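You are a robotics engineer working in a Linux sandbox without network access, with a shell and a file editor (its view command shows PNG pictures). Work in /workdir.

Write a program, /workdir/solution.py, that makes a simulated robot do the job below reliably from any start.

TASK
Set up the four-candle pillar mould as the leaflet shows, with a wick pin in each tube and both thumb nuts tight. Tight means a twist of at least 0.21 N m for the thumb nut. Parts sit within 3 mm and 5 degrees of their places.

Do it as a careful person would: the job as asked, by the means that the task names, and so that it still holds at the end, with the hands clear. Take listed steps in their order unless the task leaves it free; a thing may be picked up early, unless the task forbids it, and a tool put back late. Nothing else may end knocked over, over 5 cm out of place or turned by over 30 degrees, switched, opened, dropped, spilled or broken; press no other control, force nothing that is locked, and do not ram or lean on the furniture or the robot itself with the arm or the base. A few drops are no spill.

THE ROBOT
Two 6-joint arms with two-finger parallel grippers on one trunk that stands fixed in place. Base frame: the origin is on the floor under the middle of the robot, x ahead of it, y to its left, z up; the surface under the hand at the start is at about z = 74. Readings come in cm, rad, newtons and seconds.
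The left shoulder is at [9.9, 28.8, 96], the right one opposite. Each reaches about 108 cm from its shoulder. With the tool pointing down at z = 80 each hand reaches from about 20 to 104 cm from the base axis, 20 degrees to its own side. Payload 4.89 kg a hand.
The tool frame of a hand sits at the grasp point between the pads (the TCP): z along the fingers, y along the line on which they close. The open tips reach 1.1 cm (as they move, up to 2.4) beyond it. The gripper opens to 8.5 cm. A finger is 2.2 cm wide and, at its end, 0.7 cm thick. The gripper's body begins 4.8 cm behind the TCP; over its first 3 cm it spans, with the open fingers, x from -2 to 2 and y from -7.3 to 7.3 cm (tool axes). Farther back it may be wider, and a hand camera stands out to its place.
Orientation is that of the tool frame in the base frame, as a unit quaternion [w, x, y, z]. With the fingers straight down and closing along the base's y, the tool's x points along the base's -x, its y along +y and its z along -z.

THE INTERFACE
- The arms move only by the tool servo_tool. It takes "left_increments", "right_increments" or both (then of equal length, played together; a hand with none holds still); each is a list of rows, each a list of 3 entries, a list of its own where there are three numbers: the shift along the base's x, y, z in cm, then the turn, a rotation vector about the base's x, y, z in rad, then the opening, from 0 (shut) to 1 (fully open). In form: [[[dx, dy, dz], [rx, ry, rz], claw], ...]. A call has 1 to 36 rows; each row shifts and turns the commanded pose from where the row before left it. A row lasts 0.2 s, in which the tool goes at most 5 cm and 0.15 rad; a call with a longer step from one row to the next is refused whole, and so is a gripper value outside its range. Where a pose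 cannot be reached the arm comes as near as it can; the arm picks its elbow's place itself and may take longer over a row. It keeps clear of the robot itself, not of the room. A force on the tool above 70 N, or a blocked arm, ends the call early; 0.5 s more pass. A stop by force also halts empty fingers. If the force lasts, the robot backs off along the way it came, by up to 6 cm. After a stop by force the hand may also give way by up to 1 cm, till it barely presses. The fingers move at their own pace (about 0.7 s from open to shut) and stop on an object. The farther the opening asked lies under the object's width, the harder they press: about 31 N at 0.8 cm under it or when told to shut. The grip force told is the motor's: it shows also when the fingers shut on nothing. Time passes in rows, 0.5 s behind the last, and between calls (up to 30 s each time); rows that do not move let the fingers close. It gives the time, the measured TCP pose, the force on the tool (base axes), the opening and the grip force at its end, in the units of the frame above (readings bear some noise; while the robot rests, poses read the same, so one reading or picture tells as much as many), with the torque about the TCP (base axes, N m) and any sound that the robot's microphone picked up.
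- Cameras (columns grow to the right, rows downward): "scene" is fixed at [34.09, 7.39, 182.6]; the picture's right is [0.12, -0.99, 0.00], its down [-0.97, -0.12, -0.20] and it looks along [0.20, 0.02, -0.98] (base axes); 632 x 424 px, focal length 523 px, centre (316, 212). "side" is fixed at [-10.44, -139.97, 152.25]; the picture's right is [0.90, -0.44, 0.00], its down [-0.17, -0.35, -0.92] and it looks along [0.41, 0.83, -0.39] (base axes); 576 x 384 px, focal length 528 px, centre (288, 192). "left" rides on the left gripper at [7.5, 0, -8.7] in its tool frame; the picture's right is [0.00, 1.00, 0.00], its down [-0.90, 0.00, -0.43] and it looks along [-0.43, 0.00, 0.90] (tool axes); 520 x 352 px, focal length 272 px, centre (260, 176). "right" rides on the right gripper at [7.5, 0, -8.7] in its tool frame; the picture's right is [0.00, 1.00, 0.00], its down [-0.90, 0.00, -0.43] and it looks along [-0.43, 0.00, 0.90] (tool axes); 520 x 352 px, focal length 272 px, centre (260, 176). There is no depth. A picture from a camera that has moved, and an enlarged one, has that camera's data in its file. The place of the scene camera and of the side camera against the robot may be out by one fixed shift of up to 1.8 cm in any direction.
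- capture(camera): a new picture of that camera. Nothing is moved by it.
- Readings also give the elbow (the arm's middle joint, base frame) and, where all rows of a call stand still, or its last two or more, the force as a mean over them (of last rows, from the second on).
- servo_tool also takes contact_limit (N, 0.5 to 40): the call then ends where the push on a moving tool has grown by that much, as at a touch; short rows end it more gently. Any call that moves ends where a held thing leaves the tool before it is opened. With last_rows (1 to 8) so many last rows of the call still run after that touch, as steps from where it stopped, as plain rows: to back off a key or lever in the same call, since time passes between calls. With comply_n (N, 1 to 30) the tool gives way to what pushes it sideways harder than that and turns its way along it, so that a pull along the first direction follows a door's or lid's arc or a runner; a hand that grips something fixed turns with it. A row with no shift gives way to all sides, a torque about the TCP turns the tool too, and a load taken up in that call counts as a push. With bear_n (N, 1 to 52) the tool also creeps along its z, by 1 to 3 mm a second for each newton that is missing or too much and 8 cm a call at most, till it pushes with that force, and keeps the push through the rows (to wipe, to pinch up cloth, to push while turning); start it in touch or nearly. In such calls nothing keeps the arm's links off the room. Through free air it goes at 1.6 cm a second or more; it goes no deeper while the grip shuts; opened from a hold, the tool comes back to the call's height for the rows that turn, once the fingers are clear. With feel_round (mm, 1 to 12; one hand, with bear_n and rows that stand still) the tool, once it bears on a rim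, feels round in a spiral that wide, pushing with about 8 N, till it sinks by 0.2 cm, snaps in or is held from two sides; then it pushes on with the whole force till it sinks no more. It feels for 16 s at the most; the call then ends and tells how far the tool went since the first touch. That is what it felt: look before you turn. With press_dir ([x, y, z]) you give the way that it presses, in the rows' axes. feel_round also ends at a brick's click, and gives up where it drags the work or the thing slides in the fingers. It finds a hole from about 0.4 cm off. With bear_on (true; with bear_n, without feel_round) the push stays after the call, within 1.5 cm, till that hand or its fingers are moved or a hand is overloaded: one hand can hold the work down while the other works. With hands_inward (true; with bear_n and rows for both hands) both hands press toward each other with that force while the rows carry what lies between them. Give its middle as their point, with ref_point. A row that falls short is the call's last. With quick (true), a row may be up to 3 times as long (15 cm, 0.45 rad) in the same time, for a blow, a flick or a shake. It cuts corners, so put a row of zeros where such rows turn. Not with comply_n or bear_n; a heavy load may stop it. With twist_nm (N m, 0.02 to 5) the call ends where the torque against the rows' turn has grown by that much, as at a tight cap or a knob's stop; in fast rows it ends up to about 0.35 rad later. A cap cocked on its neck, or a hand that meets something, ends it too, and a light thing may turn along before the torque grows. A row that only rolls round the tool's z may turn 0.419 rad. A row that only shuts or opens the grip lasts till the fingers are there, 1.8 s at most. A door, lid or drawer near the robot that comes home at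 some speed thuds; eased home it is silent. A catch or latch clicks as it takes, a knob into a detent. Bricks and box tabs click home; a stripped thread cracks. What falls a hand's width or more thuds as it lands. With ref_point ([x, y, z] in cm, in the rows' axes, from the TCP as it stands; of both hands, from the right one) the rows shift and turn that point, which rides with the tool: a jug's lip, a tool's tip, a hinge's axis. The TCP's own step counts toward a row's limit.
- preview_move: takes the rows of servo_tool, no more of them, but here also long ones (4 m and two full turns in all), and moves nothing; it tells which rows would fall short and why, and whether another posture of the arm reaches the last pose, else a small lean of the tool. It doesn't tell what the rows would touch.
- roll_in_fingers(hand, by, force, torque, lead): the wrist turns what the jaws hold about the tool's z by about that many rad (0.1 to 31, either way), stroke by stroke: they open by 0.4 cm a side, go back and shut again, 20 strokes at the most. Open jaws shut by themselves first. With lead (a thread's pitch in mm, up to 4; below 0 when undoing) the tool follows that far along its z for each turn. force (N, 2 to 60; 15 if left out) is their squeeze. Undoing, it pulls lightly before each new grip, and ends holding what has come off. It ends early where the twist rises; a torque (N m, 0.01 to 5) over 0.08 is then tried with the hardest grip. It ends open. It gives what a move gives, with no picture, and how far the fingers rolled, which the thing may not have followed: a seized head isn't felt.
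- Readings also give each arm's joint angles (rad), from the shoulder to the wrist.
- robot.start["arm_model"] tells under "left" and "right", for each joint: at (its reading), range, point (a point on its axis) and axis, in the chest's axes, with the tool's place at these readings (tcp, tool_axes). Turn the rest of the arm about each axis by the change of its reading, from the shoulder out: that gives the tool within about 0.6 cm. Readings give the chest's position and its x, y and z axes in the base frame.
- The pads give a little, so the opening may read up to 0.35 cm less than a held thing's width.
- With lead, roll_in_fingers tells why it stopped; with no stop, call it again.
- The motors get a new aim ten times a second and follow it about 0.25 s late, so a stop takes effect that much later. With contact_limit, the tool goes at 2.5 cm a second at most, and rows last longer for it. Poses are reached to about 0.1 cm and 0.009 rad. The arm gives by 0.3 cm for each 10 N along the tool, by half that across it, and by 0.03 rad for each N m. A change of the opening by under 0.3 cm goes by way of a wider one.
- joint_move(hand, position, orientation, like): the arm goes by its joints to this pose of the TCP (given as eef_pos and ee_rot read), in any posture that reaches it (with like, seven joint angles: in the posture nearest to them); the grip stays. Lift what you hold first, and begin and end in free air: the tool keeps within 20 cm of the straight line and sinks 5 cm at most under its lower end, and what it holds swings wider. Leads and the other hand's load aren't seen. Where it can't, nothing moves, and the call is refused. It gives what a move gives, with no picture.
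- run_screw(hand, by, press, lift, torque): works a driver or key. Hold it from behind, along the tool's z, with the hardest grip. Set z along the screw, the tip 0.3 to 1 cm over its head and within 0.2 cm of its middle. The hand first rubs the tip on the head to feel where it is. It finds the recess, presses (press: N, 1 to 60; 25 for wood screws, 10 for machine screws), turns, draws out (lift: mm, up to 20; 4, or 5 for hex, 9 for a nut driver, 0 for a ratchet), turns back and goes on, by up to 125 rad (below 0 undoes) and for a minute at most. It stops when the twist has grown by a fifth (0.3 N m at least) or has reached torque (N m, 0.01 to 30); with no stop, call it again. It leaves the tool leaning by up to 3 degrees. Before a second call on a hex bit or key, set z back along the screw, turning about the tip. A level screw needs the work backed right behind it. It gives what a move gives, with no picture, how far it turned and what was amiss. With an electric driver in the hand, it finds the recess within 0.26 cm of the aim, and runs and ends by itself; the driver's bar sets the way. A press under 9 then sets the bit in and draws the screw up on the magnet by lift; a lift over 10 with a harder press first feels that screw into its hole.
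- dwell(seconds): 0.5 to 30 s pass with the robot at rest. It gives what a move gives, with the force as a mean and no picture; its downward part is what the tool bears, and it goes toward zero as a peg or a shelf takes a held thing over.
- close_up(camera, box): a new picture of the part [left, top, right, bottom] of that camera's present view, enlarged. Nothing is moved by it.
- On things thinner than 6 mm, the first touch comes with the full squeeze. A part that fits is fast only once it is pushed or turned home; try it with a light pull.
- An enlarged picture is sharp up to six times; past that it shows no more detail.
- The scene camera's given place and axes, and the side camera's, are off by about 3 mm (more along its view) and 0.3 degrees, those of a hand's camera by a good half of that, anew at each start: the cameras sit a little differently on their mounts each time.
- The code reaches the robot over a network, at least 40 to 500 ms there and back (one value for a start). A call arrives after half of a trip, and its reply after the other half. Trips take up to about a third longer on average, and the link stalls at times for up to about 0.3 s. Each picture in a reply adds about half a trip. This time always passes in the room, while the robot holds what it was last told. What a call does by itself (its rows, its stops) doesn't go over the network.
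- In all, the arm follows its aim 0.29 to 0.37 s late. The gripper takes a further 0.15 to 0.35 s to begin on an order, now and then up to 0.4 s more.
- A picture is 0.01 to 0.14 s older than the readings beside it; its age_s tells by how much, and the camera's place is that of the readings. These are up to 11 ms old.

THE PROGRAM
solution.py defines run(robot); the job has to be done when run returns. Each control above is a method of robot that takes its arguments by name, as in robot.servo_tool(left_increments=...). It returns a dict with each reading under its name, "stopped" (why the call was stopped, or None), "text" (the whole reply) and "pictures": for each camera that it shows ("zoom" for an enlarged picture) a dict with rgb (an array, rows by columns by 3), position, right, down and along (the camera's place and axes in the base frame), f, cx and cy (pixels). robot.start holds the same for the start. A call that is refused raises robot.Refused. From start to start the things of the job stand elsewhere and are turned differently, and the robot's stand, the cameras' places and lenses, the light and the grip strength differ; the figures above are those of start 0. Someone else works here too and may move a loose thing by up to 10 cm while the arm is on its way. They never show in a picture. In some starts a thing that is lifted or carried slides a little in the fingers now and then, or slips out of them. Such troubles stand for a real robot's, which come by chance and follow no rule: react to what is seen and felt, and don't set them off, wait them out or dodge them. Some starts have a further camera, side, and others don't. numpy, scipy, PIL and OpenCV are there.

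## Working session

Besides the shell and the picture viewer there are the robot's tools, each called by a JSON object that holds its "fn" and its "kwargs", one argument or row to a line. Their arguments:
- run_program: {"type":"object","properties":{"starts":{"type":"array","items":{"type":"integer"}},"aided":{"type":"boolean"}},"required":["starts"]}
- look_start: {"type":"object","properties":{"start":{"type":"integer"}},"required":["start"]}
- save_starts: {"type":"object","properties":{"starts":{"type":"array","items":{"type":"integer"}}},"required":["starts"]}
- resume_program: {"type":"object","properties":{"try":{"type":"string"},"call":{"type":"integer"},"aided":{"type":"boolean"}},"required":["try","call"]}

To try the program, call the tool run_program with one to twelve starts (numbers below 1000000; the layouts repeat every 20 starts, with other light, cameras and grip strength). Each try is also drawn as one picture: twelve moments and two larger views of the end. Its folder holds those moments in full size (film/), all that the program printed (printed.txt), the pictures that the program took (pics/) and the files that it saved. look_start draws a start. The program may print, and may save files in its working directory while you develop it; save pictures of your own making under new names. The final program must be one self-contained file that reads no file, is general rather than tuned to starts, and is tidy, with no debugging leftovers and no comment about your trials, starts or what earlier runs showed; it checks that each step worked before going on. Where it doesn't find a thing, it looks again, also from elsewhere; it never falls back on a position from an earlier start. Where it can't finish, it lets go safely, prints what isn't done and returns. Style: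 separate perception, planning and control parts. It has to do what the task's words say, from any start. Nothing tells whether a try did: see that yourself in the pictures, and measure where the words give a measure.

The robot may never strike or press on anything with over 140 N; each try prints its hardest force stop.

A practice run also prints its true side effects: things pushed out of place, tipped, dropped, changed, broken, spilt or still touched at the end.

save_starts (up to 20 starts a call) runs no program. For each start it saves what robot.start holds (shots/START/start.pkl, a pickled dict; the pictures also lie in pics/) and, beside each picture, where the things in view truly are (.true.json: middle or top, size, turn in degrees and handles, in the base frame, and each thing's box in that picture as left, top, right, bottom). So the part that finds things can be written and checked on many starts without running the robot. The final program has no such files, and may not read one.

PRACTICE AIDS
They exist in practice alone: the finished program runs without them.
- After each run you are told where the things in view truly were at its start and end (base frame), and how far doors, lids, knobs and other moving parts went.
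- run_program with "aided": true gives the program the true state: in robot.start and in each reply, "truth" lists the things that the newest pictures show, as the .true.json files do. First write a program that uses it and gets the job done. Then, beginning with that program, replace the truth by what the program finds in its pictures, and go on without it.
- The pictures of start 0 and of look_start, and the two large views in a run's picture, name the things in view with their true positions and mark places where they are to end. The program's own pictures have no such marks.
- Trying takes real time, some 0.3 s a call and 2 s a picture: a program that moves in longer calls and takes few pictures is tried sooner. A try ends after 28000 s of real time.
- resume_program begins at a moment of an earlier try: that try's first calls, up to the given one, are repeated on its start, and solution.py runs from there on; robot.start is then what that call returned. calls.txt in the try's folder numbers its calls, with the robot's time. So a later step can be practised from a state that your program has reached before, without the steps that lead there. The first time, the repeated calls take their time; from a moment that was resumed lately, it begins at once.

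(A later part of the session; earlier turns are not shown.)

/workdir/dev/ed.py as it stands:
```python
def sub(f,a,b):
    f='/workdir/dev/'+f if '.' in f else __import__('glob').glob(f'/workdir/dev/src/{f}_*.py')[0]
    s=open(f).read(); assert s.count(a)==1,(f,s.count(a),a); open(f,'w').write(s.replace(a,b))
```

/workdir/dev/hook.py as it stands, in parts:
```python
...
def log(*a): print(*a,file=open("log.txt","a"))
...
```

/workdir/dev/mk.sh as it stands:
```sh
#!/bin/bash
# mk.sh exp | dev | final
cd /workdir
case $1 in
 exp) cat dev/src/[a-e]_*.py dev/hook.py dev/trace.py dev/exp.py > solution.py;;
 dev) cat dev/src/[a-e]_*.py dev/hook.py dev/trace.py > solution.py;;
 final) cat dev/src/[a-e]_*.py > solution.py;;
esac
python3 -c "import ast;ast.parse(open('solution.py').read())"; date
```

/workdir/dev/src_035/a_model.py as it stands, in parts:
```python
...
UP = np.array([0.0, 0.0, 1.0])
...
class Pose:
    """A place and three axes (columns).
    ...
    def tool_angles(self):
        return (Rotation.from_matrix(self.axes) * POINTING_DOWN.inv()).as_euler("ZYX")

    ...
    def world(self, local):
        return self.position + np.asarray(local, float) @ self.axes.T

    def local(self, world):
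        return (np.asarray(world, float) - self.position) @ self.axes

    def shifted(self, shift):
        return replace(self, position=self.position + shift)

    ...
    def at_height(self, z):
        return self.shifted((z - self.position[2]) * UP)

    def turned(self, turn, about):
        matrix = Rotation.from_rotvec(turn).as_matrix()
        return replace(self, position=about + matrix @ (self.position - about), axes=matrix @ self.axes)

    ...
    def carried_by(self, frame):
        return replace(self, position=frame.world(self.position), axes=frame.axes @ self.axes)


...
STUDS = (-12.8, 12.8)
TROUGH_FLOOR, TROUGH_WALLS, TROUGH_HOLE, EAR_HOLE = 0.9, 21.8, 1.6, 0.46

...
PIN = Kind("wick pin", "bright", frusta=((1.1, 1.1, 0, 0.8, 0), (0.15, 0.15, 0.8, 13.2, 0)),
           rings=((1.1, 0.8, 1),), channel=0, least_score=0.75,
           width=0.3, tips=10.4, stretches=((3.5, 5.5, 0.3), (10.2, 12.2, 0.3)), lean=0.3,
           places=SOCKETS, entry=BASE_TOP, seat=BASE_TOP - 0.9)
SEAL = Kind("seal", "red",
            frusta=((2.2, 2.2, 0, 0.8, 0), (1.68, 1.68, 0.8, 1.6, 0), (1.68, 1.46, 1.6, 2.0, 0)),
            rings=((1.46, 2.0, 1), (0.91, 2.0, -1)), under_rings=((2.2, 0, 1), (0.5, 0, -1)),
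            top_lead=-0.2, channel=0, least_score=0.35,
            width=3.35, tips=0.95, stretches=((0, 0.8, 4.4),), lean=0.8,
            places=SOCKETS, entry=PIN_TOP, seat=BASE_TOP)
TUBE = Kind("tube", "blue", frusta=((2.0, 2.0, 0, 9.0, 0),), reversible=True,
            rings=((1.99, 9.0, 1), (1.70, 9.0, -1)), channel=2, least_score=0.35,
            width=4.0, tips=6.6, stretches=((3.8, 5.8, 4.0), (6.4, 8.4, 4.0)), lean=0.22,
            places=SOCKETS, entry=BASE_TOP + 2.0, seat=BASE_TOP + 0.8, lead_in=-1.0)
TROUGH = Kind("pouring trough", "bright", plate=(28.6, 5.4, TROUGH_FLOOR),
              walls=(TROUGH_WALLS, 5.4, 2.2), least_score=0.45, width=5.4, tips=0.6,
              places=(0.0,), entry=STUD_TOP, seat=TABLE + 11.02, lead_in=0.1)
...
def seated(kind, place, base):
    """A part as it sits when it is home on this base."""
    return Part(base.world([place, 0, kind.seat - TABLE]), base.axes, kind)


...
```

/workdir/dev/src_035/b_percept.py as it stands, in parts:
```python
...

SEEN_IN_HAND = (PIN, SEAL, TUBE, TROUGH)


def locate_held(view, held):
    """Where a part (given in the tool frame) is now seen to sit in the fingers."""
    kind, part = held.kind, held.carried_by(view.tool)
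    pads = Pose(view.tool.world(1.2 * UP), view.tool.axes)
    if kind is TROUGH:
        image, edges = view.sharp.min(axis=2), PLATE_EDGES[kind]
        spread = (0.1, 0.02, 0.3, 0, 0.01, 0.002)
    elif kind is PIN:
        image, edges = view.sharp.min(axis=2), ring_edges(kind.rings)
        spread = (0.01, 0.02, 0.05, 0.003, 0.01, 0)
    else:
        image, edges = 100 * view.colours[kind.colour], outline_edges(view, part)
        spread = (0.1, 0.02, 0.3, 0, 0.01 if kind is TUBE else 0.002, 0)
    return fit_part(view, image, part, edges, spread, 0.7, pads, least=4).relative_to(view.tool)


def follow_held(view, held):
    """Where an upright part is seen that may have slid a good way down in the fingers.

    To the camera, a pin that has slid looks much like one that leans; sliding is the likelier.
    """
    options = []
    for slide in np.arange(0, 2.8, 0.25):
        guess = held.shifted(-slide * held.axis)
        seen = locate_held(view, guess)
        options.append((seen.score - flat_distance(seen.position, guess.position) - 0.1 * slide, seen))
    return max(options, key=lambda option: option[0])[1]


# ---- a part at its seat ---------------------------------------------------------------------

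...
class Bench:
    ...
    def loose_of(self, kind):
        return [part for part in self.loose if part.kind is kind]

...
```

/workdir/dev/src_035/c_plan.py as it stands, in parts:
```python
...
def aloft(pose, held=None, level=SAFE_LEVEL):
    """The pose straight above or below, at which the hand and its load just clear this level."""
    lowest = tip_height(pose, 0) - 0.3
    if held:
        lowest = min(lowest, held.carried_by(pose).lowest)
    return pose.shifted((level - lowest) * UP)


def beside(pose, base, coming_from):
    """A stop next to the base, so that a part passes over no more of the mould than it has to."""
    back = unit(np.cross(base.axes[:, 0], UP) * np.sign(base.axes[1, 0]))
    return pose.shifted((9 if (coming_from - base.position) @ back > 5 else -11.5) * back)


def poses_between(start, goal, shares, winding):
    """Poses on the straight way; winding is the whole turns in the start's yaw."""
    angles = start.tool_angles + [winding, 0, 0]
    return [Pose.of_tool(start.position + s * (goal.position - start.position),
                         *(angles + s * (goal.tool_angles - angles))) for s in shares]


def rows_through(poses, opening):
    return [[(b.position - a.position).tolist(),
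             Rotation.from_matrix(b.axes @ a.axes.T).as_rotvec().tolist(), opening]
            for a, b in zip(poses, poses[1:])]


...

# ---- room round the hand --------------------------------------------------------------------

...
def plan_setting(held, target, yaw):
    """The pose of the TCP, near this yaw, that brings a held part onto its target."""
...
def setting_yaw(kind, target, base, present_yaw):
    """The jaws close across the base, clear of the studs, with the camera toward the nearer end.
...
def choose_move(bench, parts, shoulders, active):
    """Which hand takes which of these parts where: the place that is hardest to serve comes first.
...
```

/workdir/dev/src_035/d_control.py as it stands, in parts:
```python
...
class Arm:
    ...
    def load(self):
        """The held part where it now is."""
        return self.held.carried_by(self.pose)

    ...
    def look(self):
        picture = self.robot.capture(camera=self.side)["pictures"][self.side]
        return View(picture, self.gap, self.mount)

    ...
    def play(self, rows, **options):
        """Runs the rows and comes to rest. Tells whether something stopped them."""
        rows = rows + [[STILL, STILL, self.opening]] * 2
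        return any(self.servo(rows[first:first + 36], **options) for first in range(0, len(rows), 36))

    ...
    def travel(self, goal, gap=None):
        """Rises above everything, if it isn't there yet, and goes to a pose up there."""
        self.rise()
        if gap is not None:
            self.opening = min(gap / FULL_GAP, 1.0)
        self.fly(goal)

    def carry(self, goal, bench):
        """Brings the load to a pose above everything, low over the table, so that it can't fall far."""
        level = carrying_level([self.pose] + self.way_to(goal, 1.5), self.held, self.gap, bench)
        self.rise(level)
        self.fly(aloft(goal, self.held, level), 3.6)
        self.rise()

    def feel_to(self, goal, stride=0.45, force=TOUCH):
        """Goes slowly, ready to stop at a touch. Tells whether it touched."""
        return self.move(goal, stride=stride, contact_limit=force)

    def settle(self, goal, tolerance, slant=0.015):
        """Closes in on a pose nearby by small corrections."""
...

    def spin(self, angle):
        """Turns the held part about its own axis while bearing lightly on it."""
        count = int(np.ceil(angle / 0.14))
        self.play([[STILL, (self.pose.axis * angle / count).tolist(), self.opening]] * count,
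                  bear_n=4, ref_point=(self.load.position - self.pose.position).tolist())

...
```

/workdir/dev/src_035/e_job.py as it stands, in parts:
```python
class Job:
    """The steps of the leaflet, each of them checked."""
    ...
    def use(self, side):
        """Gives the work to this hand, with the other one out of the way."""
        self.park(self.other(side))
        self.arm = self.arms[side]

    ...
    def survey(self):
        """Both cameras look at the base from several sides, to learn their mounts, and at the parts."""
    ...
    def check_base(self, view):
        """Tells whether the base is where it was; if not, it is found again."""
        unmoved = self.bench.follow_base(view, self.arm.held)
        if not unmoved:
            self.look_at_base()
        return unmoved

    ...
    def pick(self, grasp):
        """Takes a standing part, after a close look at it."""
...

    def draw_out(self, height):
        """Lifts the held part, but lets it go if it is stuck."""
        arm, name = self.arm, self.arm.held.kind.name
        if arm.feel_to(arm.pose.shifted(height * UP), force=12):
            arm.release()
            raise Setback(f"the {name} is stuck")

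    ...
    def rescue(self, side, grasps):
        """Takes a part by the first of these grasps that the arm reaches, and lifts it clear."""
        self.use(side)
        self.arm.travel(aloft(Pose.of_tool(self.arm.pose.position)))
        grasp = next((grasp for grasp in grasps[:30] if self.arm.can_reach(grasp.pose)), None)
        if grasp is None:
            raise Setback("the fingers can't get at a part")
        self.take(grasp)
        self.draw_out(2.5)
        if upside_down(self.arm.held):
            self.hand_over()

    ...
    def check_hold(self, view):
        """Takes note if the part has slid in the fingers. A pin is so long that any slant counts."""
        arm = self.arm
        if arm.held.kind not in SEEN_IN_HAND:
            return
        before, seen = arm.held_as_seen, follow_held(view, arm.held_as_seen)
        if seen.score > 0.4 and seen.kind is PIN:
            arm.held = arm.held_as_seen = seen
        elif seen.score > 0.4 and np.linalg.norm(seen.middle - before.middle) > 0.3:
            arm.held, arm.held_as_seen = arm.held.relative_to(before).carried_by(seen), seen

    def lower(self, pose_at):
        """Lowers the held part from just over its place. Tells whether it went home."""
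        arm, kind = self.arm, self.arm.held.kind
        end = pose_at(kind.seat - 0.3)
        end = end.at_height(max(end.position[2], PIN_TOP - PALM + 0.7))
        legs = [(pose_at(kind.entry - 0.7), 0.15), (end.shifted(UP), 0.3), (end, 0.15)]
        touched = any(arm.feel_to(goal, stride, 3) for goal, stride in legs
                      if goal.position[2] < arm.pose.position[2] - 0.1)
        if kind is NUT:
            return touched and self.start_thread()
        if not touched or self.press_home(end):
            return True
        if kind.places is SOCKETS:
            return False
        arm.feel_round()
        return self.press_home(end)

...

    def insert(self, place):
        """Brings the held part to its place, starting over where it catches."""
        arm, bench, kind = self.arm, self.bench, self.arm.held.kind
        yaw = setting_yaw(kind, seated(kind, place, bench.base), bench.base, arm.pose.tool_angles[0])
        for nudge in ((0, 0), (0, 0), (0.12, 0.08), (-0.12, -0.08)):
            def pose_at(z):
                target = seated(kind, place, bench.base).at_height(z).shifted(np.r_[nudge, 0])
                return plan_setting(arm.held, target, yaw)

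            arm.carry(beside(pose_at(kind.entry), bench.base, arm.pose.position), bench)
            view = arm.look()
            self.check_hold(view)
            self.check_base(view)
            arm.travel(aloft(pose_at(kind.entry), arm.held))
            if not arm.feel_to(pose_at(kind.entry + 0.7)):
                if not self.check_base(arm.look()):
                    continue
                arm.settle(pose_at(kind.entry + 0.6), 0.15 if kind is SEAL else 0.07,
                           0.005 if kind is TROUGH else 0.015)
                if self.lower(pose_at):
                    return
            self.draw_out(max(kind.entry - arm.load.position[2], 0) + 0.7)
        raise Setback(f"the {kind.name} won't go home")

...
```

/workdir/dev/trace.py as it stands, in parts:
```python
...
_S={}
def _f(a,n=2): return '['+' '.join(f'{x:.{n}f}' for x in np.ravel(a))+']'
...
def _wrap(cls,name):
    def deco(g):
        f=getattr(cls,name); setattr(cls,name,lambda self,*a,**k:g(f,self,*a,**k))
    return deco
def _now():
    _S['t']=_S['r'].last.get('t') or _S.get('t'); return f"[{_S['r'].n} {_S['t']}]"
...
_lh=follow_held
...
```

```bash
cd /workdir/dev; cat > p1.py <<'E'
from ed import sub
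sub('b','''    """Where an upright part is seen that may have slid a good way down in the fingers.

    To the camera, a pin that has slid looks much like one that leans; sliding is the likelier.
    """
    options = []
    for slide in np.arange(0, 2.8, 0.25):
        guess = held.shifted(-slide * held.axis)
        seen = locate_held(view, guess)
''','''    """Where an upright part is seen that may have slid down, or the trough tipped, in the fingers.

    To the camera, a pin that has slid looks much like one that leans; sliding is the likelier.
    """
    slips = (product((0, 0.5, 1.0), np.linspace(-0.15, 0.15, 7)) if held.kind is TROUGH
             else product(np.arange(0, 2.8, 0.25), [0]))
    options = []
    for slide, pitch in slips:
        guess = held.shifted(-slide * held.axis).turned(np.array([0, pitch, 0]), PAD_MIDDLE)
        seen = locate_held(view, guess)
''')
sub('b','''SEEN_IN_HAND = (PIN, SEAL, TUBE, TROUGH)
''','''SEEN_IN_HAND = (PIN, SEAL, TUBE, TROUGH)
PAD_MIDDLE = 1.2 * UP
''')
sub('b','pads = Pose(view.tool.world(1.2 * UP), view.tool.axes)','pads = Pose(view.tool.world(PAD_MIDDLE), view.tool.axes)')
sub('b','spread = (0.1, 0.02, 0.3, 0, 0.01, 0.002)','spread = (0.1, 0.02, 0.3, 0, 0.03, 0.002)')
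sub('e','''        elif seen.score > 0.4 and np.linalg.norm(seen.middle - before.middle) > 0.3:
            arm.held''','''        elif seen.score > 0.4 and displacement(before, seen) > 0.3:
            arm.held''')
sub('b','''# ---- a part at its seat ---''','''def displacement(before, after):
    """How far a part has moved: its middle or, of the trough, either ear."""
    points = EARS if before.kind is TROUGH else before.local([before.middle])
    return float(np.linalg.norm(after.world(points) - before.world(points), axis=1).max())


# ---- a part at its seat ---''')
sub('a','''TROUGH_FLOOR, TROUGH_WALLS,''','''EARS = np.array([[x, 0, 0] for x in STUDS])
TROUGH_FLOOR, TROUGH_WALLS,''')
sub('c','''# ---- room round the hand ---''','''def circling_path(start, goal, radius, winding):
    """Poses on three small turns round the straight way."""
    shares = np.linspace(0, 1, 33)[1:]
    radii, angles = radius * np.minimum(8 * np.minimum(shares, 1 - shares), 1), 6 * np.pi * shares
    return [pose.shifted([r * np.cos(angle), r * np.sin(angle), 0])
            for pose, r, angle in zip(poses_between(start, goal, shares, winding), radii, angles)]


# ---- room round the hand ---''')
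sub('d','''    def spin(self, angle):''','''    def wiggle_to(self, goal):
        """Works the held part down in small circles, so that its holes find their pegs."""
        way = circling_path(self.pose, goal, 0.22, self.winding)
        self.play(rows_through([self.pose] + way, self.opening), contact_limit=15)

    def spin(self, angle):''')
sub('e','''        arm, kind = self.arm, self.arm.held.kind
        end = pose_at(kind.seat - 0.3)
''','''        arm, kind = self.arm, self.arm.held.kind
        if kind is TROUGH and not self.thread_ears(pose_at):
            return False
        end = pose_at(kind.seat - 0.3)
''')
sub('e','''    def lower(self, pose_at):''','''    def thread_ears(self, pose_at):
        """Starts the trough on both studs. An ear that stays on top tips it in the fingers."""
        arm = self.arm
        caught = arm.feel_to(pose_at(TROUGH.entry - 0.9), 0.15, 3)
        for _ in range(2):
            if caught:
                arm.wiggle_to(pose_at(TROUGH.entry - 0.9))
            self.check_hold(arm.look())
            caught = arm.load.world(EARS)[:, 2].max() > TROUGH.entry - 0.55
            if not caught:
                break
        return not caught

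    def lower(self, pose_at):''')
sub('e','''            self.draw_out(max(kind.entry - arm.load.position[2], 0) + 0.7)
''','''            self.back_out()
''')
sub('e','''    def insert(self, place):''','''    def back_out(self):
        """Lifts a part off the place where it caught, till it is seen to hang clear."""
        arm, kind = self.arm, self.arm.held.kind
        for _ in range(4):
            if kind is TROUGH:
                self.check_hold(arm.look())
            if arm.load.lowest > kind.entry + 0.3:
                return
            clear = arm.load.at_height(max(kind.entry, arm.load.position[2]) + 0.7)
            self.draw_out(plan_setting(arm.held, clear, arm.pose.tool_angles[0] + arm.winding))

    def insert(self, place):''')
sub('e','''    def draw_out(self, height):''','''    def draw_out(self, goal):''')
sub('e','arm.feel_to(arm.pose.shifted(height * UP), force=12)','arm.feel_to(goal, force=12)')
sub('e','self.draw_out(2.5)','self.draw_out(self.arm.pose.shifted(2.5 * UP))')
sub('e',' + arm.winding))','))')
E
python3 p1.py; sed -n 1,105p src/a_model.py | grep -n "def \|class " ; cat > exp.py <<'E'

CASES={1:(0.0,0,0),2:(0.2,0,0),3:(0.12,0,0.012),4:(-0.15,0.15,0),5:(0,0,-0.02),6:(-0.2,0,-0.012)}
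for _n in ('wiggle_to',):
    def _g(f,s,*a,_n=_n):
        f(s,*a); log('    ',_n,_now(),'foot',_f(_S['job'].bench.base.local(s.load.position)+[0,0,74]),'F',s.reading[s.side+'_ft_force'],s.reading[s.side+'_wrist_torque'],s.reading['stopped'])
    _wrap(Arm,_n)(_g)
@_wrap(Job,'check_hold')
def _(f,s,view):
    f(s,view); a=s.arm; r=_lh(view,a.held_as_seen); log('     ears',_now(),_f(a.load.world(EARS)[:,2]),'seen',_f(r.carried_by(a.pose).world(EARS)[:,2]),'%.2f'%r.score,a.reading[a.side+'_ft_force'],a.reading[a.side+'_wrist_torque'])
def _run(robot):
    j=Job(robot); j.survey(); b=j.bench; a0=None
    move=choose_move(b,b.loose_of(TROUGH),j.shoulders,j.arm.side); j.use(move.side); j.pick(move.grasp); arm=j.arm
    yaw=setting_yaw(TROUGH,seated(TROUGH,0.,b.base),b.base,arm.pose.tool_angles[0])
    rng=np.random.default_rng(int(abs(robot.start['right_eef_pos'][0])*100))
    arm.carry(beside(plan_setting(arm.held,seated(TROUGH,0.,b.base).at_height(89),yaw),b.base,arm.pose.position),b)
    for i,c in enumerate([1]+list(rng.permutation([2,3,4,5,6])[:3])):
        dx,dy,dh=CASES[c]; log('CASE',CASES[c])
        def pose_at(z):
            t=seated(TROUGH,0.,b.base).at_height(z).shifted([dx,dy,0]); return plan_setting(arm.held,t.turned(dh*UP,t.position),yaw)
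        if i: arm.carry(beside(pose_at(89),b.base,arm.pose.position),b)
        v=arm.look(); j.check_hold(v); j.check_base(v)
        arm.travel(aloft(pose_at(TROUGH.entry),arm.held)); arm.feel_to(pose_at(TROUGH.entry+.7)); arm.settle(pose_at(TROUGH.entry+.6),.07,.005)
        log('   => ',j.thread_ears(pose_at)); j.back_out()
E
./mk.sh exp; cd ../runs; for r in 02[458]_* 034_*; do [ -f $r/log.txt ] && awk -v r=$r '/TAKE/{t=$0; lv=""} /level/{lv=$0} /tube slipped/{f=1; split(t,a,"right|left"); printf "%s %s %s -> ", r, substr(a[2],1,18), lv; next} f&&/stray|TAKE|inspect/{print substr($0,1,90); f=0}' $r/log.txt; done
```

```text
26:def unit(v):
30:def flat_distance(a, b):
34:def wrapped(angle):
38:def rotation_between(a, b):
43:def spokes(count):
48:def box_corners(low, high):
54:class Pose:
63:    def of_tool(cls, position, yaw=0.0, tilt=0.0, roll=0.0):
68:    def tool_angles(self):
72:    def axis(self):
76:    def heading(self):
79:    def world(self, local):
82:    def local(self, world):
85:    def shifted(self, shift):
88:    def drawn_back(self, distance):
91:    def at_height(self, z):
94:    def turned(self, turn, about):
98:    def relative_to(self, frame):
101:    def carried_by(self, frame):
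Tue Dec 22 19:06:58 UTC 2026
025_start44  [58.5 -53.0 78.5]      level 5 -> [291 665.6] TAKE tube right [58.6 -46.3 78.5] 0.85  ang [0 0] room 2.00 gap 5.8 
028_start1637  [62.3 -32.9 78.5]      level 5 -> [295 611.9] TAKE tube right [61.7 -28.2 78.5] 0.86  ang [0 0] room 2.00 gap 5.8 
028_start1637  [61.7 -28.2 78.5]      level 5 -> [307 639.6] TAKE tube right [56.9 6.2 78.5] 0.89  ang [0 0] room 2.00 gap 5.8 
034_start1750  [49.3 -4.6 78.5]       level 3 -> [292 652.7] TAKE tube right [51.4 -4.3 78.5] 0.91  ang [0 0] room 2.00 gap 5.8 
034_start1858  [53.6 -18.9 78.5]      level 5 -> [282 707.3] TAKE tube right [54.5 -14.4 78.5] 0.82  ang [0 0] room 2.00 gap 5.8 
034_start1879  [73.4 -34.9 78.5]      level 5 -> [277 601.5] TAKE tube right [73.4 -34.9 78.5] 0.89  ang [0 0] room 2.00 gap 5.8 
```

{"fn": "run_program", "kwargs": {
  "starts": [2621,2412,1584,1879],
  "aided": true
}}

```text
start 2621: the program ran to its end; ended at 191 s after 91 calls; force stops 0; side effects: gang trough is still touched; picture: runs/036_start2621/film.png
truly, at the start (base frame, cm): wick pin middle [63.0, 27.5, 80.6], turned -103.0 degrees; mould seal middle [70.5, 28.9, 75.0], turned -76.0 degrees; mould tube middle [86.9, -6.7, 78.5], turned 79.0 degrees; wick pin middle [62.1, 23.0, 80.6], turned -114.0 degrees; mould seal middle [80.7, 42.6, 75.0], turned -114.0 degrees; mould tube middle [79.3, -28.3, 78.5], turned -111.0 degrees; wick pin middle [62.4, 18.5, 80.6], turned -70.0 degrees; mould seal middle [79.9, 24.1, 75.0], turned -29.0 degrees; mould tube middle [56.9, -16.4, 78.5], turned 148.0 degrees; wick pin middle [59.0, 5.0, 80.6], turned -113.0 degrees; mould seal middle [54.9, -5.8, 75.0], turned 118.0 degrees; mould tube middle [68.7, -31.9, 78.5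], turned 37.0 degrees; pouring trough middle [78.4, 0.7, 75.1], turned -85.0 degrees; spacer sleeve middle [52.2, 15.3, 75.0], turned 158.0 degrees; spacer sleeve middle [65.5, -20.6, 75.0], turned -56.0 degrees; thumb nut middle [48.2, -29.9, 74.8], turned 82.0 degrees
truly, at the end (base frame, cm): wick pin middle [63.0, 27.5, 80.6], turned -103.0 degrees; mould seal middle [70.5, 28.9, 75.0], turned -76.0 degrees; mould tube middle [86.9, -6.7, 78.5], turned 79.0 degrees; wick pin middle [62.1, 23.0, 80.6], turned -114.0 degrees; mould seal middle [80.7, 42.6, 75.0], turned -114.0 degrees; mould tube middle [79.3, -28.3, 78.5], turned -111.0 degrees; wick pin middle [62.4, 18.5, 80.6], turned -70.0 degrees; mould seal middle [79.9, 24.1, 75.0], turned -29.0 degrees; mould tube middle [56.9, -16.4, 78.5], turned 148.0 degrees; wick pin middle [59.0, 5.0, 80.6], turned -113.0 degrees; mould seal middle [54.9, -5.8, 75.0], turned 118.0 degrees; mould tube middle [68.7, -31.9, 78.5], turned 37.0 degrees; pouring trough middle [68.0, -0.8, 90.8], turned -91.0 degrees; spacer sleeve middle [52.2, 15.3, 75.0], turned 158.0 degrees; spacer sleeve middle [65.5, -20.6, 75.0], turned -56.0 degrees; thumb nut middle [48.2, -29.9, 74.8], turned 82.0 degrees

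start 2412: the program crashed; ended at 77 s after 34 calls; force stops 0; side effects: none; picture: runs/036_start2412/film.png
truly, at the start (base frame, cm): wick pin middle [65.7, 29.4, 80.6], turned -93.0 degrees; mould seal middle [60.5, 41.9, 75.0], turned -23.0 degrees; mould tube middle [61.9, -18.6, 78.5], turned -7.0 degrees; wick pin middle [73.2, 12.0, 80.6], turned -98.0 degrees; mould seal middle [56.7, 2.8, 75.0], turned -164.0 degrees; mould tube middle [64.2, -34.7, 78.5], turned -62.0 degrees; wick pin middle [55.3, 10.9, 80.6], turned -92.0 degrees; mould seal middle [57.2, 18.2, 75.0], turned -108.0 degrees; mould tube middle [80.3, -26.1, 78.5], turned -103.0 degrees; wick pin middle [69.7, 18.8, 80.6], turned -75.0 degrees; mould seal middle [81.4, 38.0, 75.0], turned -120.0 degrees; mould tube middle [88.1, -36.3, 78.5], turned 80.0 degrees; pouring trough middle [89.2, -4.7, 75.1], turned -94.0 degrees; spacer sleeve middle [63.8, -8.1, 75.0], turned 151.0 degrees; spacer sleeve middle [65.3, -1.3, 75.0], turned -29.0 degrees; thumb nut middle [56.7, -36.4, 74.8], turned 47.0 degrees
truly, at the end (base frame, cm): wick pin middle [65.7, 29.4, 80.6], turned -93.0 degrees; mould seal middle [60.5, 41.9, 75.0], turned -23.0 degrees; mould tube middle [61.9, -18.6, 78.5], turned -7.0 degrees; wick pin middle [73.2, 12.0, 80.6], turned -98.0 degrees; mould seal middle [56.7, 2.8, 75.0], turned -164.0 degrees; mould tube middle [64.2, -34.7, 78.5], turned -62.0 degrees; wick pin middle [55.3, 10.9, 80.6], turned -92.0 degrees; mould seal middle [57.2, 18.2, 75.0], turned -108.0 degrees; mould tube middle [80.3, -26.1, 78.5], turned -103.0 degrees; wick pin middle [69.7, 18.8, 80.6], turned -75.0 degrees; mould seal middle [81.4, 38.0,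 75.0], turned -120.0 degrees; mould tube middle [88.1, -36.3, 78.5], turned 80.0 degrees; pouring trough middle [82.0, -5.9, 75.1], turned -90.0 degrees; spacer sleeve middle [63.8, -8.1, 75.0], turned 151.0 degrees; spacer sleeve middle [65.3, -1.3, 75.0], turned -29.0 degrees; thumb nut middle [56.7, -36.4, 74.8], turned 47.0 degrees
Traceback (most recent call last):
  File "solution.py", line 2268, in run
    try: _run(_S['r'])
         ~~~~^^^^^^^^^
  File "solution.py", line 2286, in _run
    arm.carry(beside(plan_setting(arm.held,seated(TROUGH,0.,b.base).at_height(89),yaw),b.base,arm.pose.position),b)
    ~~~~~~~~~^^^^^^^^^^^^^^^^^^^^^^^^^^^^^^^^^^^^^^^^^^^^^^^^^^^^^^^^^^^^^^^^^^^^^^^^^^^^^^^^^^^^^^^^^^^^^^^^^^^^^^
  File "solution.py", line 1573, in carry
    self.rise()
    ~~~~~~~~~^^
  File "solution.py", line 1559, in rise
    self.fly(above, 3.0)
    ~~~~~~~~^^^^^^^^^^^^
  File "solution.py", line 1553, in fly
    if self.play(rows_through([self.pose] + way, self.opening)):
       ~~~~~~~~~^^^^^^^^^^^^^^^^^^^^^^^^^^^^^^^^^^^^^^^^^^^^^^^
  File "solution.py", line 1541, in play
    return any(self.servo(rows[first:first + 36], **options) for first in range(0, len(rows), 36))
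  File "solution.py", line 1541, in <genexpr>
    return any(self.servo(rows[first:first + 36], **options) for first in range(0, len(rows), 36))
               ~~~~~~~~~~^^^^^^^^^^^^^^^^^^^^^^^^^^^^^^^^^^^
  File "solution.py", line 1530, in servo
    raise Setback(f"the {name} slipped out of the fingers")
<run_path>.Setback: the pouring trough slipped out of the fingers

start 1584: the program ran to its end; ended at 203 s after 90 calls; force stops 0; side effects: gang trough is still touched; picture: runs/036_start1584/film.png
truly, at the start (base frame, cm): wick pin middle [65.9, 25.8, 80.6], turned -95.0 degrees; mould seal middle [71.3, 33.5, 75.0], turned -10.0 degrees; mould tube middle [62.4, -31.8, 78.5], turned 17.0 degrees; wick pin middle [54.8, 15.1, 80.6], turned -118.0 degrees; mould seal middle [61.6, 8.2, 75.0], turned -3.0 degrees; mould tube middle [83.6, -40.9, 78.5], turned -154.0 degrees; wick pin middle [62.9, 16.0, 80.6], turned -53.0 degrees; mould seal middle [58.6, 39.1, 75.0], turned -113.0 degrees; mould tube middle [58.5, -53.0, 78.5], turned 111.0 degrees; wick pin middle [68.1, 12.8, 80.6], turned -89.0 degrees; mould seal middle [76.9, 18.6, 75.0], turned 8.0 degrees; mould tube middle [88.2, -25.1, 78.5], turned 67.0 degrees; pouring trough middle [88.0, -3.6, 75.1], turned 92.0 degrees; spacer sleeve middle [62.4, -13.7, 75.0], turned -70.0 degrees; spacer sleeve middle [61.3, -0.7, 75.0], turned 68.0 degrees; thumb nut middle [59.2, -22.2, 74.8], turned 26.0 degrees
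truly, at the end (base frame, cm): wick pin middle [65.9, 25.8, 80.6], turned -95.0 degrees; mould seal middle [71.3, 33.5, 75.0], turned -10.0 degrees; mould tube middle [62.4, -31.8, 78.5], turned 17.0 degrees; wick pin middle [54.8, 15.1, 80.6], turned -118.0 degrees; mould seal middle [61.6, 8.2, 75.0], turned -3.0 degrees; mould tube middle [83.6, -40.9, 78.5], turned -154.0 degrees; wick pin middle [62.9, 16.0, 80.6], turned -53.0 degrees; mould seal middle [58.6, 39.1, 75.0], turned -113.0 degrees; mould tube middle [58.5, -53.0, 78.5], turned 111.0 degrees; wick pin middle [68.1, 12.8, 80.6], turned -89.0 degrees; mould seal middle [76.9, 18.6, 75.0], turned 8.0 degrees; mould tube middle [88.2, -25.1, 78.5], turned 67.0 degrees; pouring trough middle [72.9, -5.9, 91.0], turned 91.0 degrees; spacer sleeve middle [62.4, -13.7, 75.0], turned -70.0 degrees; spacer sleeve middle [61.3, -0.7, 75.0], turned 68.0 degrees; thumb nut middle [59.2, -22.2, 74.8], turned 26.0 degrees

start 1879: the program ran to its end; ended at 191 s after 88 calls; force stops 0; side effects: gang trough is still touched; picture: runs/036_start1879/film.png
truly, at the start (base frame, cm): wick pin middle [67.0, 23.3, 80.6], turned -60.0 degrees; mould seal middle [83.9, 28.0, 75.0], turned 48.0 degrees; mould tube middle [86.2, -35.8, 78.5], turned 84.0 degrees; wick pin middle [62.0, 24.7, 80.6], turned -68.0 degrees; mould seal middle [58.1, -16.1, 75.0], turned -127.0 degrees; mould tube middle [62.6, -27.1, 78.5], turned 128.0 degrees; wick pin middle [66.7, 18.2, 80.6], turned -75.0 degrees; mould seal middle [75.0, 17.4, 75.0], turned -77.0 degrees; mould tube middle [73.5, -34.9, 78.5], turned 39.0 degrees; wick pin middle [57.2, 15.5, 80.6], turned -76.0 degrees; mould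 seal middle [63.6, 42.5, 75.0], turned -31.0 degrees; mould tube middle [61.4, -53.8, 78.5], turned 20.0 degrees; pouring trough middle [81.9, -7.6, 75.1], turned -102.0 degrees; spacer sleeve middle [54.7, -28.8, 75.0], turned 33.0 degrees; spacer sleeve middle [54.8, 6.0, 75.0], turned -74.0 degrees; thumb nut middle [76.7, -26.4, 74.8], turned -169.0 degrees
truly, at the end (base frame, cm): wick pin middle [67.0, 23.3, 80.6], turned -60.0 degrees; mould seal middle [83.9, 28.0, 75.0], turned 48.0 degrees; mould tube middle [86.2, -35.8, 78.5], turned 84.0 degrees; wick pin middle [62.0, 24.7, 80.6], turned -68.0 degrees; mould seal middle [58.1, -16.1, 75.0], turned -127.0 degrees; mould tube middle [62.6, -27.1, 78.5], turned 128.0 degrees; wick pin middle [66.7, 18.2, 80.6], turned -75.0 degrees; mould seal middle [75.0, 17.4, 75.0], turned -77.0 degrees; mould tube middle [73.5, -34.9, 78.5], turned 39.0 degrees; wick pin middle [57.2, 15.5, 80.6], turned -76.0 degrees; mould seal middle [63.6, 42.5, 75.0], turned -31.0 degrees; mould tube middle [61.4, -53.8, 78.5], turned 20.0 degrees; pouring trough middle [67.9, -6.0, 90.8], turned -92.0 degrees; spacer sleeve middle [54.7, -28.8, 75.0], turned 33.0 degrees; spacer sleeve middle [54.8, 6.0, 75.0], turned -74.0 degrees; thumb nut middle [76.7, -26.4, 74.8], turned -169.0 degrees
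```

```bash
cd /workdir/runs; for r in 036_*; do echo "=== $r"; cut -c1-170 $r/log.txt | grep -v "level\|hold \["; done
```

```text
=== 036_start1584
[22 None] survey [73.13 -6.02 74.00] [4, 4, 4, 1, 2, 2] ['[-0.072 0.190 0.172 0.001 -0.002 0.000 0.130]', '[0.095 0.024 0.055 -0.001 0.002 -0.002 0.249]']
[25 None] TAKE pouring trough right [88.1 -3.6 75.1] 0.98  ang [-88 0] room 2.00 gap 7.2  true [88.0, -3.6, 75.1] tilt 0
     got gap 5.42 N 39.6 held [-0.01 0.00 2.71] [0.00 -0.00 -1.00]
CASE (0.0, 0, 0)
     ears [34 None] [90.98 91.02] seen [90.97 90.91] 0.73 [0.3, -0.1, -2.6] [-0.03, -0.02, -0.01]
     base [34 None] True [-0.05 -0.00] 0.0009 1.00
     touch [39 89.7] tcp [73.02 -6.02 91.45] goal z 90.86 foot [-0.01 0.06 88.74] F [0.2, 1.0, -3.4] (0.15, 3)
     wiggle_to [40 97.3] foot [-0.02 0.04 88.09] F [-3.1, 2.2, -2.3] [-0.01, 0.06, -0.14] None
     ears [41 97.3] [88.04 88.14] seen [88.00 87.96] 0.53 [-3.1, 2.2, -2.3] [-0.01, 0.06, -0.14]
   =>  True
     ears [42 97.3] [88.04 88.14] seen [88.00 87.97] 0.53 [-3.1, 2.2, -2.3] [-0.01, 0.06, -0.14]
     ears [44 97.3] [89.72 89.64] seen [89.70 89.39] 0.59 [0.6, 0.6, -3.5] [0.0, 0.01, 0.03]
CASE (0.12, 0, 0.012)
     ears [47 97.3] [90.86 90.98] seen [90.93 90.80] 0.73 [0.2, 1.0, -3.7] [0.0, 0.01, -0.01]
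     touch [51 116.6] tcp [73.15 -5.99 91.50] goal z 90.86 foot [0.01 -0.09 88.79] F [-1.5, 0.0, -3.0] (0.15, 3)
     wiggle_to [52 124.2] foot [0.00 0.02 88.21] F [-2.6, 0.1, -0.8] [-0.27, 0.08, -0.37] None
     ears [53 124.2] [88.75 87.41] seen [88.76 87.27] 0.52 [-2.6, 0.1, -0.8] [-0.27, 0.08, -0.37]
     wiggle_to [54 132.9] foot [0.03 -0.20 88.03] F [-3.3, -0.9, -3.0] [-0.06, 0.07, -0.23] None
     ears [55 132.9] [87.89 88.18] seen [87.93 87.99] 0.45 [-3.3, -0.9, -3.0] [-0.06, 0.07, -0.23]
   =>  True
     ears [56 132.9] [87.89 88.18] seen [87.94 87.98] 0.47 [-3.3, -0.9, -3.0] [-0.06, 0.07, -0.23]
     ears [58 132.9] [89.63 89.81] seen [89.68 89.61] 0.50 [0.0, 0.4, -2.0] [0.02, -0.03, -0.01]
CASE (-0.2, 0, -0.012)
     ears [61 132.9] [91.10 91.06] seen [91.20 90.97] 0.78 [0.2, -0.8, -2.3] [0.02, 0.0, 0.01]
     base [61 132.9] True [0.14 0.00] 0.0136 1.00
     touch [69 157.7] tcp [73.06 -6.11 91.63] goal z 90.99 foot [-0.04 0.13 88.79] F [-0.1, 0.3, -3.0] (0.15, 3)
     wiggle_to [70 165.3] foot [-0.01 0.17 88.19] F [1.6, 0.2, -2.7] [-0.05, -0.05, 0.24] None
     ears [71 165.3] [88.10 88.28] seen [88.14 88.08] 0.49 [1.6, 0.2, -2.7] [-0.05, -0.05, 0.24]
   =>  True
     ears [72 165.3] [88.10 88.28] seen [88.14 88.08] 0.50 [1.6, 0.2, -2.7] [-0.05, -0.05, 0.24]
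     ears [74 165.3] [89.63 89.85] seen [89.67 89.65] 0.51 [0.3, 0.3, -2.4] [-0.03, -0.02, -0.02]
CASE (-0.15, 0.15, 0)
     ears [77 165.3] [91.00 91.00] seen [91.09 90.94] 0.77 [0.8, 0.5, -3.1] [0.03, -0.01, 0.01]
     base [77 165.3] True [-0.06 -0.00] -0.0040 1.00
     touch [85 190.2] tcp [73.02 -5.99 91.52] goal z 90.99 foot [0.08 0.10 88.68] F [0.8, -2.4, -3.5] (0.15, 3)
     wiggle_to [86 197.8] foot [0.16 0.13 88.13] F [0.3, -0.3, -2.6] [0.0, -0.02, -0.1] None
     ears [87 197.8] [88.08 88.18] seen [88.09 87.99] 0.50 [0.3, -0.3, -2.6] [0.0, -0.02, -0.1]
   =>  True
     ears [88 197.8] [88.08 88.18] seen [88.09 88.00] 0.49 [0.3, -0.3, -2.6] [0.0, -0.02, -0.1]
     ears [90 197.8] [89.75 89.89] seen [89.77 89.68] 0.52 [0.6, -1.2, -3.1] [-0.03, 0.01, 0.0]
END [90 197.8] real 202
=== 036_start1879
[22 None] survey [67.94 -6.03 74.00] [4, 4, 4, 1, 2, 2] ['[-0.053 -0.126 -0.300 -0.003 -0.000 -0.001 0.125]', '[0.142 0.046 0.228 0.001 0.001 0.003 0.158]']
[25 None] TAKE pouring trough right [81.8 -7.6 75.1] 0.95  ang [78 0] room 2.00 gap 7.2  true [81.9, -7.6, 75.1] tilt 0
     got gap 5.4 N 44.4 held [-0.06 0.00 2.58] [-0.00 -0.00 -1.00]
CASE (0.0, 0, 0)
     ears [34 None] [90.99 91.03] seen [90.78 91.09] 0.82 [0.6, 0.7, -2.4] [0.01, 0.0, 0.0]
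     ears [39 None] [88.17 88.21] seen [88.08 88.23] 0.57 [-0.2, -0.6, -2.4] [-0.02, 0.01, 0.0]
   =>  True
     ears [40 None] [88.17 88.21] seen [88.08 88.23] 0.58 [-0.2, -0.6, -2.4] [-0.02, 0.01, 0.0]
     ears [42 None] [89.73 89.77] seen [89.65 89.78] 0.61 [0.2, 0.2, -3.1] [0.0, -0.01, 0.0]
CASE (0.12, 0, 0.012)
     ears [45 None] [91.20 91.08] seen [91.00 91.15] 0.72 [0.7, -1.0, -2.3] [0.01, 0.0, 0.04]
     touch [51 105.3] tcp [68.02 -6.13 91.30] goal z 90.73 foot [-0.04 -0.09 88.72] F [-0.5, -0.6, -2.4] (0.15, 3)
     wiggle_to [52 112.9] foot [-0.04 -0.13 88.13] F [-0.5, -0.2, -3.5] [0.04, 0.02, -0.14] None
     ears [53 112.9] [88.11 88.15] seen [87.97 88.30] 0.56 [-0.5, -0.2, -3.5] [0.04, 0.02, -0.14]
   =>  True
     ears [54 112.9] [88.11 88.15] seen [87.96 88.29] 0.57 [-0.5, -0.2, -3.5] [0.04, 0.02, -0.14]
     ears [56 112.9] [89.73 89.73] seen [89.51 89.90] 0.61 [-0.1, -1.3, -3.5] [0.04, 0.01, 0.0]
CASE (-0.2, 0, -0.012)
     ears [59 112.9] [91.03 90.91] seen [90.73 91.10] 0.75 [-0.6, -0.4, -4.0] [0.01, -0.01, 0.01]
     touch [67 136.2] tcp [67.79 -6.13 91.47] goal z 90.73 foot [-0.05 0.19 88.89] F [-0.2, -0.6, -3.2] (0.15, 3)
     wiggle_to [68 143.7] foot [0.00 0.19 88.32] F [2.6, -0.6, -1.6] [-0.2, -0.06, 0.23] None
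     ears [69 143.7] [89.15 87.56] seen [88.97 87.63] 0.57 [2.6, -0.6, -1.6] [-0.2, -0.06, 0.23]
     wiggle_to [70 152.2] foot [-0.02 0.21 88.03] F [-0.2, 0.6, -2.4] [-0.08, 0.01, 0.07] None
     ears [71 152.2] [89.24 86.88] seen [89.06 86.95] 0.62 [-0.2, 0.6, -2.4] [-0.08, 0.01, 0.07]
   =>  False
     ears [72 152.2] [89.24 86.88] seen [89.06 86.95] 0.61 [-0.2, 0.6, -2.4] [-0.08, 0.01, 0.07]
     ears [74 152.2] [89.52 89.85] seen [89.38 89.88] 0.65 [0.6, -0.3, -3.6] [0.01, 0.01, -0.01]
CASE (0, 0, -0.02)
     ears [77 152.2] [91.22 91.18] seen [90.92 91.24] 0.73 [0.6, -0.4, -2.9] [-0.06, 0.04, 0.02]
     base [77 152.2] True [-0.05 -0.02] 0.0010 1.00
     touch [81 170.5] tcp [67.94 -6.37 91.41] goal z 90.64 foot [0.00 -0.02 88.92] F [-0.6, -1.1, -1.7] (0.15, 3)
     wiggle_to [82 178.0] foot [-0.03 0.11 88.31] F [-0.1, 0.6, -1.9] [-0.14, -0.02, 0.13] None
     ears [83 178.0] [89.04 87.51] seen [88.85 87.57] 0.51 [-0.1, 0.6, -1.9] [-0.14, -0.02, 0.13]
     wiggle_to [84 186.5] foot [-0.01 -0.05 88.24] F [-0.2, 0.0, -3.3] [-0.06, -0.01, 0.11] None
     ears [85 186.5] [88.99 87.46] seen [88.81 87.52] 0.46 [-0.2, 0.0, -3.3] [-0.06, -0.01, 0.11]
   =>  False
     ears [86 186.5] [88.99 87.46] seen [88.89 87.49] 0.48 [-0.2, 0.0, -3.3] [-0.06, -0.01, 0.11]
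     ears [88 186.5] [89.62 89.76] seen [89.57 89.74] 0.49 [0.7, 0.1, -3.0] [-0.01, 0.0, 0.05]
END [88 186.5] real 203
=== 036_start2412
[22 None] survey [72.93 -6.08 74.00] [4, 4, 4, 1, 2, 2] ['[0.092 -0.041 0.198 -0.006 0.002 0.003 0.097]', '[0.124 0.250 -0.062 0.002 -0.000 -0.002 0.176]']
[25 None] TAKE pouring trough right [89.1 -4.8 75.1] 0.94  ang [86 0] room 2.00 gap 7.2  true [89.2, -4.7, 75.1] tilt 0
     got gap 5.41 N 20.5 held [-0.06 0.00 2.50] [0.00 0.00 -1.00]
   [33 t=75.5] servo_tool stopped in row 8 (right hand): the held thing left the tool; the comma []
Traceback (most recent call last):
  File "solution.py", line 2268, in run
    try: _run(_S['r'])
         ~~~~^^^^^^^^^
  File "solution.py", line 2286, in _run
    arm.carry(beside(plan_setting(arm.held,seated(TROUGH,0.,b.base).at_height(89),yaw),b.base,arm.pose.position),b)
    ~~~~~~~~~^^^^^^^^^^^^^^^^^^^^^^^^^^^^^^^^^^^^^^^^^^^^^^^^^^^^^^^^^^^^^^^^^^^^^^^^^^^^^^^^^^^^^^^^^^^^^^^^^^^^^^
  File "solution.py", line 1573, in carry
    self.rise()
    ~~~~~~~~~^^
  File "solution.py", line 1559, in rise
    self.fly(above, 3.0)
    ~~~~~~~~^^^^^^^^^^^^
  File "solution.py", line 1553, in fly
    if self.play(rows_through([self.pose] + way, self.opening)):
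       ~~~~~~~~~^^^^^^^^^^^^^^^^^^^^^^^^^^^^^^^^^^^^^^^^^^^^^^^
  File "solution.py", line 1541, in play
    return any(self.servo(rows[first:first + 36], **options) for first in range(0, len(rows), 36))
  File "solution.py", line 1541, in <genexpr>
    return any(self.servo(rows[first:first + 36], **options) for first in range(0, len(rows), 36))
               ~~~~~~~~~~^^^^^^^^^^^^^^^^^^^^^^^^^^^^^^^^^^^
  File "solution.py", line 1530, in servo
    raise Setback(f"the {name} slipped out of the fingers")
<run_path>.Setback: the pouring trough slipped out of the fingers

END [34 77.1] real 50
=== 036_start2621
[22 None] survey [68.11 -1.04 74.00] [4, 4, 4, 1, 2, 2] ['[0.113 0.116 0.031 0.006 0.002 0.000 0.279]', '[-0.053 0.001 -0.044 0.000 -0.001 -0.000 0.235]']
[24 None] TAKE pouring trough left [78.5 0.6 75.1] 0.88  ang [-85 0] room 1.15 gap 7.2  true [78.4, 0.7, 75.1] tilt 0
     got gap 5.41 N 28.7 held [-0.07 -0.00 2.75] [0.00 0.00 -1.00]
CASE (0.0, 0, 0)
     ears [33 None] [90.96 91.10] seen [91.00 90.91] 0.69 [-0.4, 0.1, -3.8] [-0.02, -0.01, 0.01]
     touch [39 80.0] tcp [68.14 -0.98 91.50] goal z 90.90 foot [0.00 -0.02 88.75] F [-1.5, -0.2, -3.1] (0.15, 3)
     wiggle_to [40 87.7] foot [-0.03 0.02 88.14] F [-1.2, 0.1, -3.6] [0.0, 0.08, 0.01] None
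     ears [41 87.7] [88.22 88.07] seen [88.11 88.10] 0.44 [-1.2, 0.1, -3.6] [0.0, 0.08, 0.01]
   =>  True
     ears [42 87.7] [88.22 88.07] seen [88.12 88.07] 0.43 [-1.2, 0.1, -3.6] [0.0, 0.08, 0.01]
     ears [44 87.7] [89.81 89.66] seen [89.69 89.69] 0.45 [0.1, -0.2, -2.9] [0.01, -0.01, 0.03]
CASE (0, 0, -0.02)
     ears [47 87.7] [90.80 91.01] seen [90.74 90.90] 0.64 [-0.2, 0.5, -3.1] [0.02, -0.02, -0.02]
     touch [55 112.0] tcp [68.12 -1.00 91.14] goal z 90.90 foot [-0.01 0.00 88.39] F [0.1, -0.9, -3.6] (0.15, 3)
     wiggle_to [56 119.6] foot [-0.03 0.08 88.09] F [-2.2, 0.1, -2.8] [0.0, -0.01, 0.31] None
     ears [57 119.6] [87.26 88.89] seen [87.29 88.70] 0.47 [-2.2, 0.1, -2.8] [0.0, -0.01, 0.31]
     wiggle_to [58 128.2] foot [-0.01 0.03 88.13] F [-2.0, -0.9, -2.8] [0.05, 0.11, 0.35] None
     ears [59 128.2] [88.20 88.06] seen [88.23 87.88] 0.53 [-2.0, -0.9, -2.8] [0.05, 0.11, 0.35]
   =>  True
     ears [60 128.2] [88.20 88.06] seen [88.22 87.87] 0.52 [-2.0, -0.9, -2.8] [0.05, 0.11, 0.35]
     ears [62 128.2] [89.70 89.56] seen [89.84 89.28] 0.61 [-0.9, 0.2, -2.5] [0.05, -0.02, 0.0]
CASE (0.2, 0, 0)
     ears [65 128.2] [90.93 90.90] seen [91.10 90.42] 0.68 [-0.2, -0.2, -2.9] [0.0, -0.03, 0.01]
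     touch [70 147.6] tcp [68.14 -0.86 91.62] goal z 90.91 foot [0.01 -0.05 88.86] F [-0.5, 0.7, -2.0] (0.15, 3)
     wiggle_to [71 155.1] foot [-0.04 -0.26 88.30] F [-3.2, 1.1, -2.0] [0.06, 0.09, 0.27] None
     ears [72 155.1] [88.39 88.21] seen [88.41 88.02] 0.55 [-3.2, 1.1, -2.0] [0.06, 0.09, 0.27]
   =>  True
     ears [73 155.1] [88.39 88.21] seen [88.41 88.02] 0.53 [-3.2, 1.1, -2.0] [0.06, 0.09, 0.27]
     ears [75 155.1] [89.74 89.45] seen [89.76 89.27] 0.61 [-0.5, -0.6, -2.4] [0.01, -0.01, 0.01]
CASE (-0.15, 0.15, 0)
     ears [78 155.1] [90.91 91.02] seen [91.01 90.66] 0.65 [-0.1, -0.8, -3.2] [-0.01, 0.03, 0.01]
     base [78 155.1] True [0.07 -0.01] -0.0041 1.00
     touch [86 178.9] tcp [68.07 -0.74 91.62] goal z 90.91 foot [0.14 0.10 88.86] F [-0.3, -1.0, -2.7] (0.15, 3)
     wiggle_to [87 186.4] foot [0.10 0.14 88.21] F [0.1, 0.2, -1.5] [0.01, -0.02, -0.04] None
     ears [88 186.4] [88.32 88.11] seen [88.25 87.96] 0.57 [0.1, 0.2, -1.5] [0.01, -0.02, -0.04]
   =>  True
     ears [89 186.4] [88.32 88.11] seen [88.24 87.96] 0.56 [0.1, 0.2, -1.5] [0.01, -0.02, -0.04]
     ears [91 186.4] [89.82 89.61] seen [89.75 89.49] 0.65 [-1.1, 0.6, -3.2] [-0.01, 0.01, 0.02]
END [91 186.4] real 182
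```

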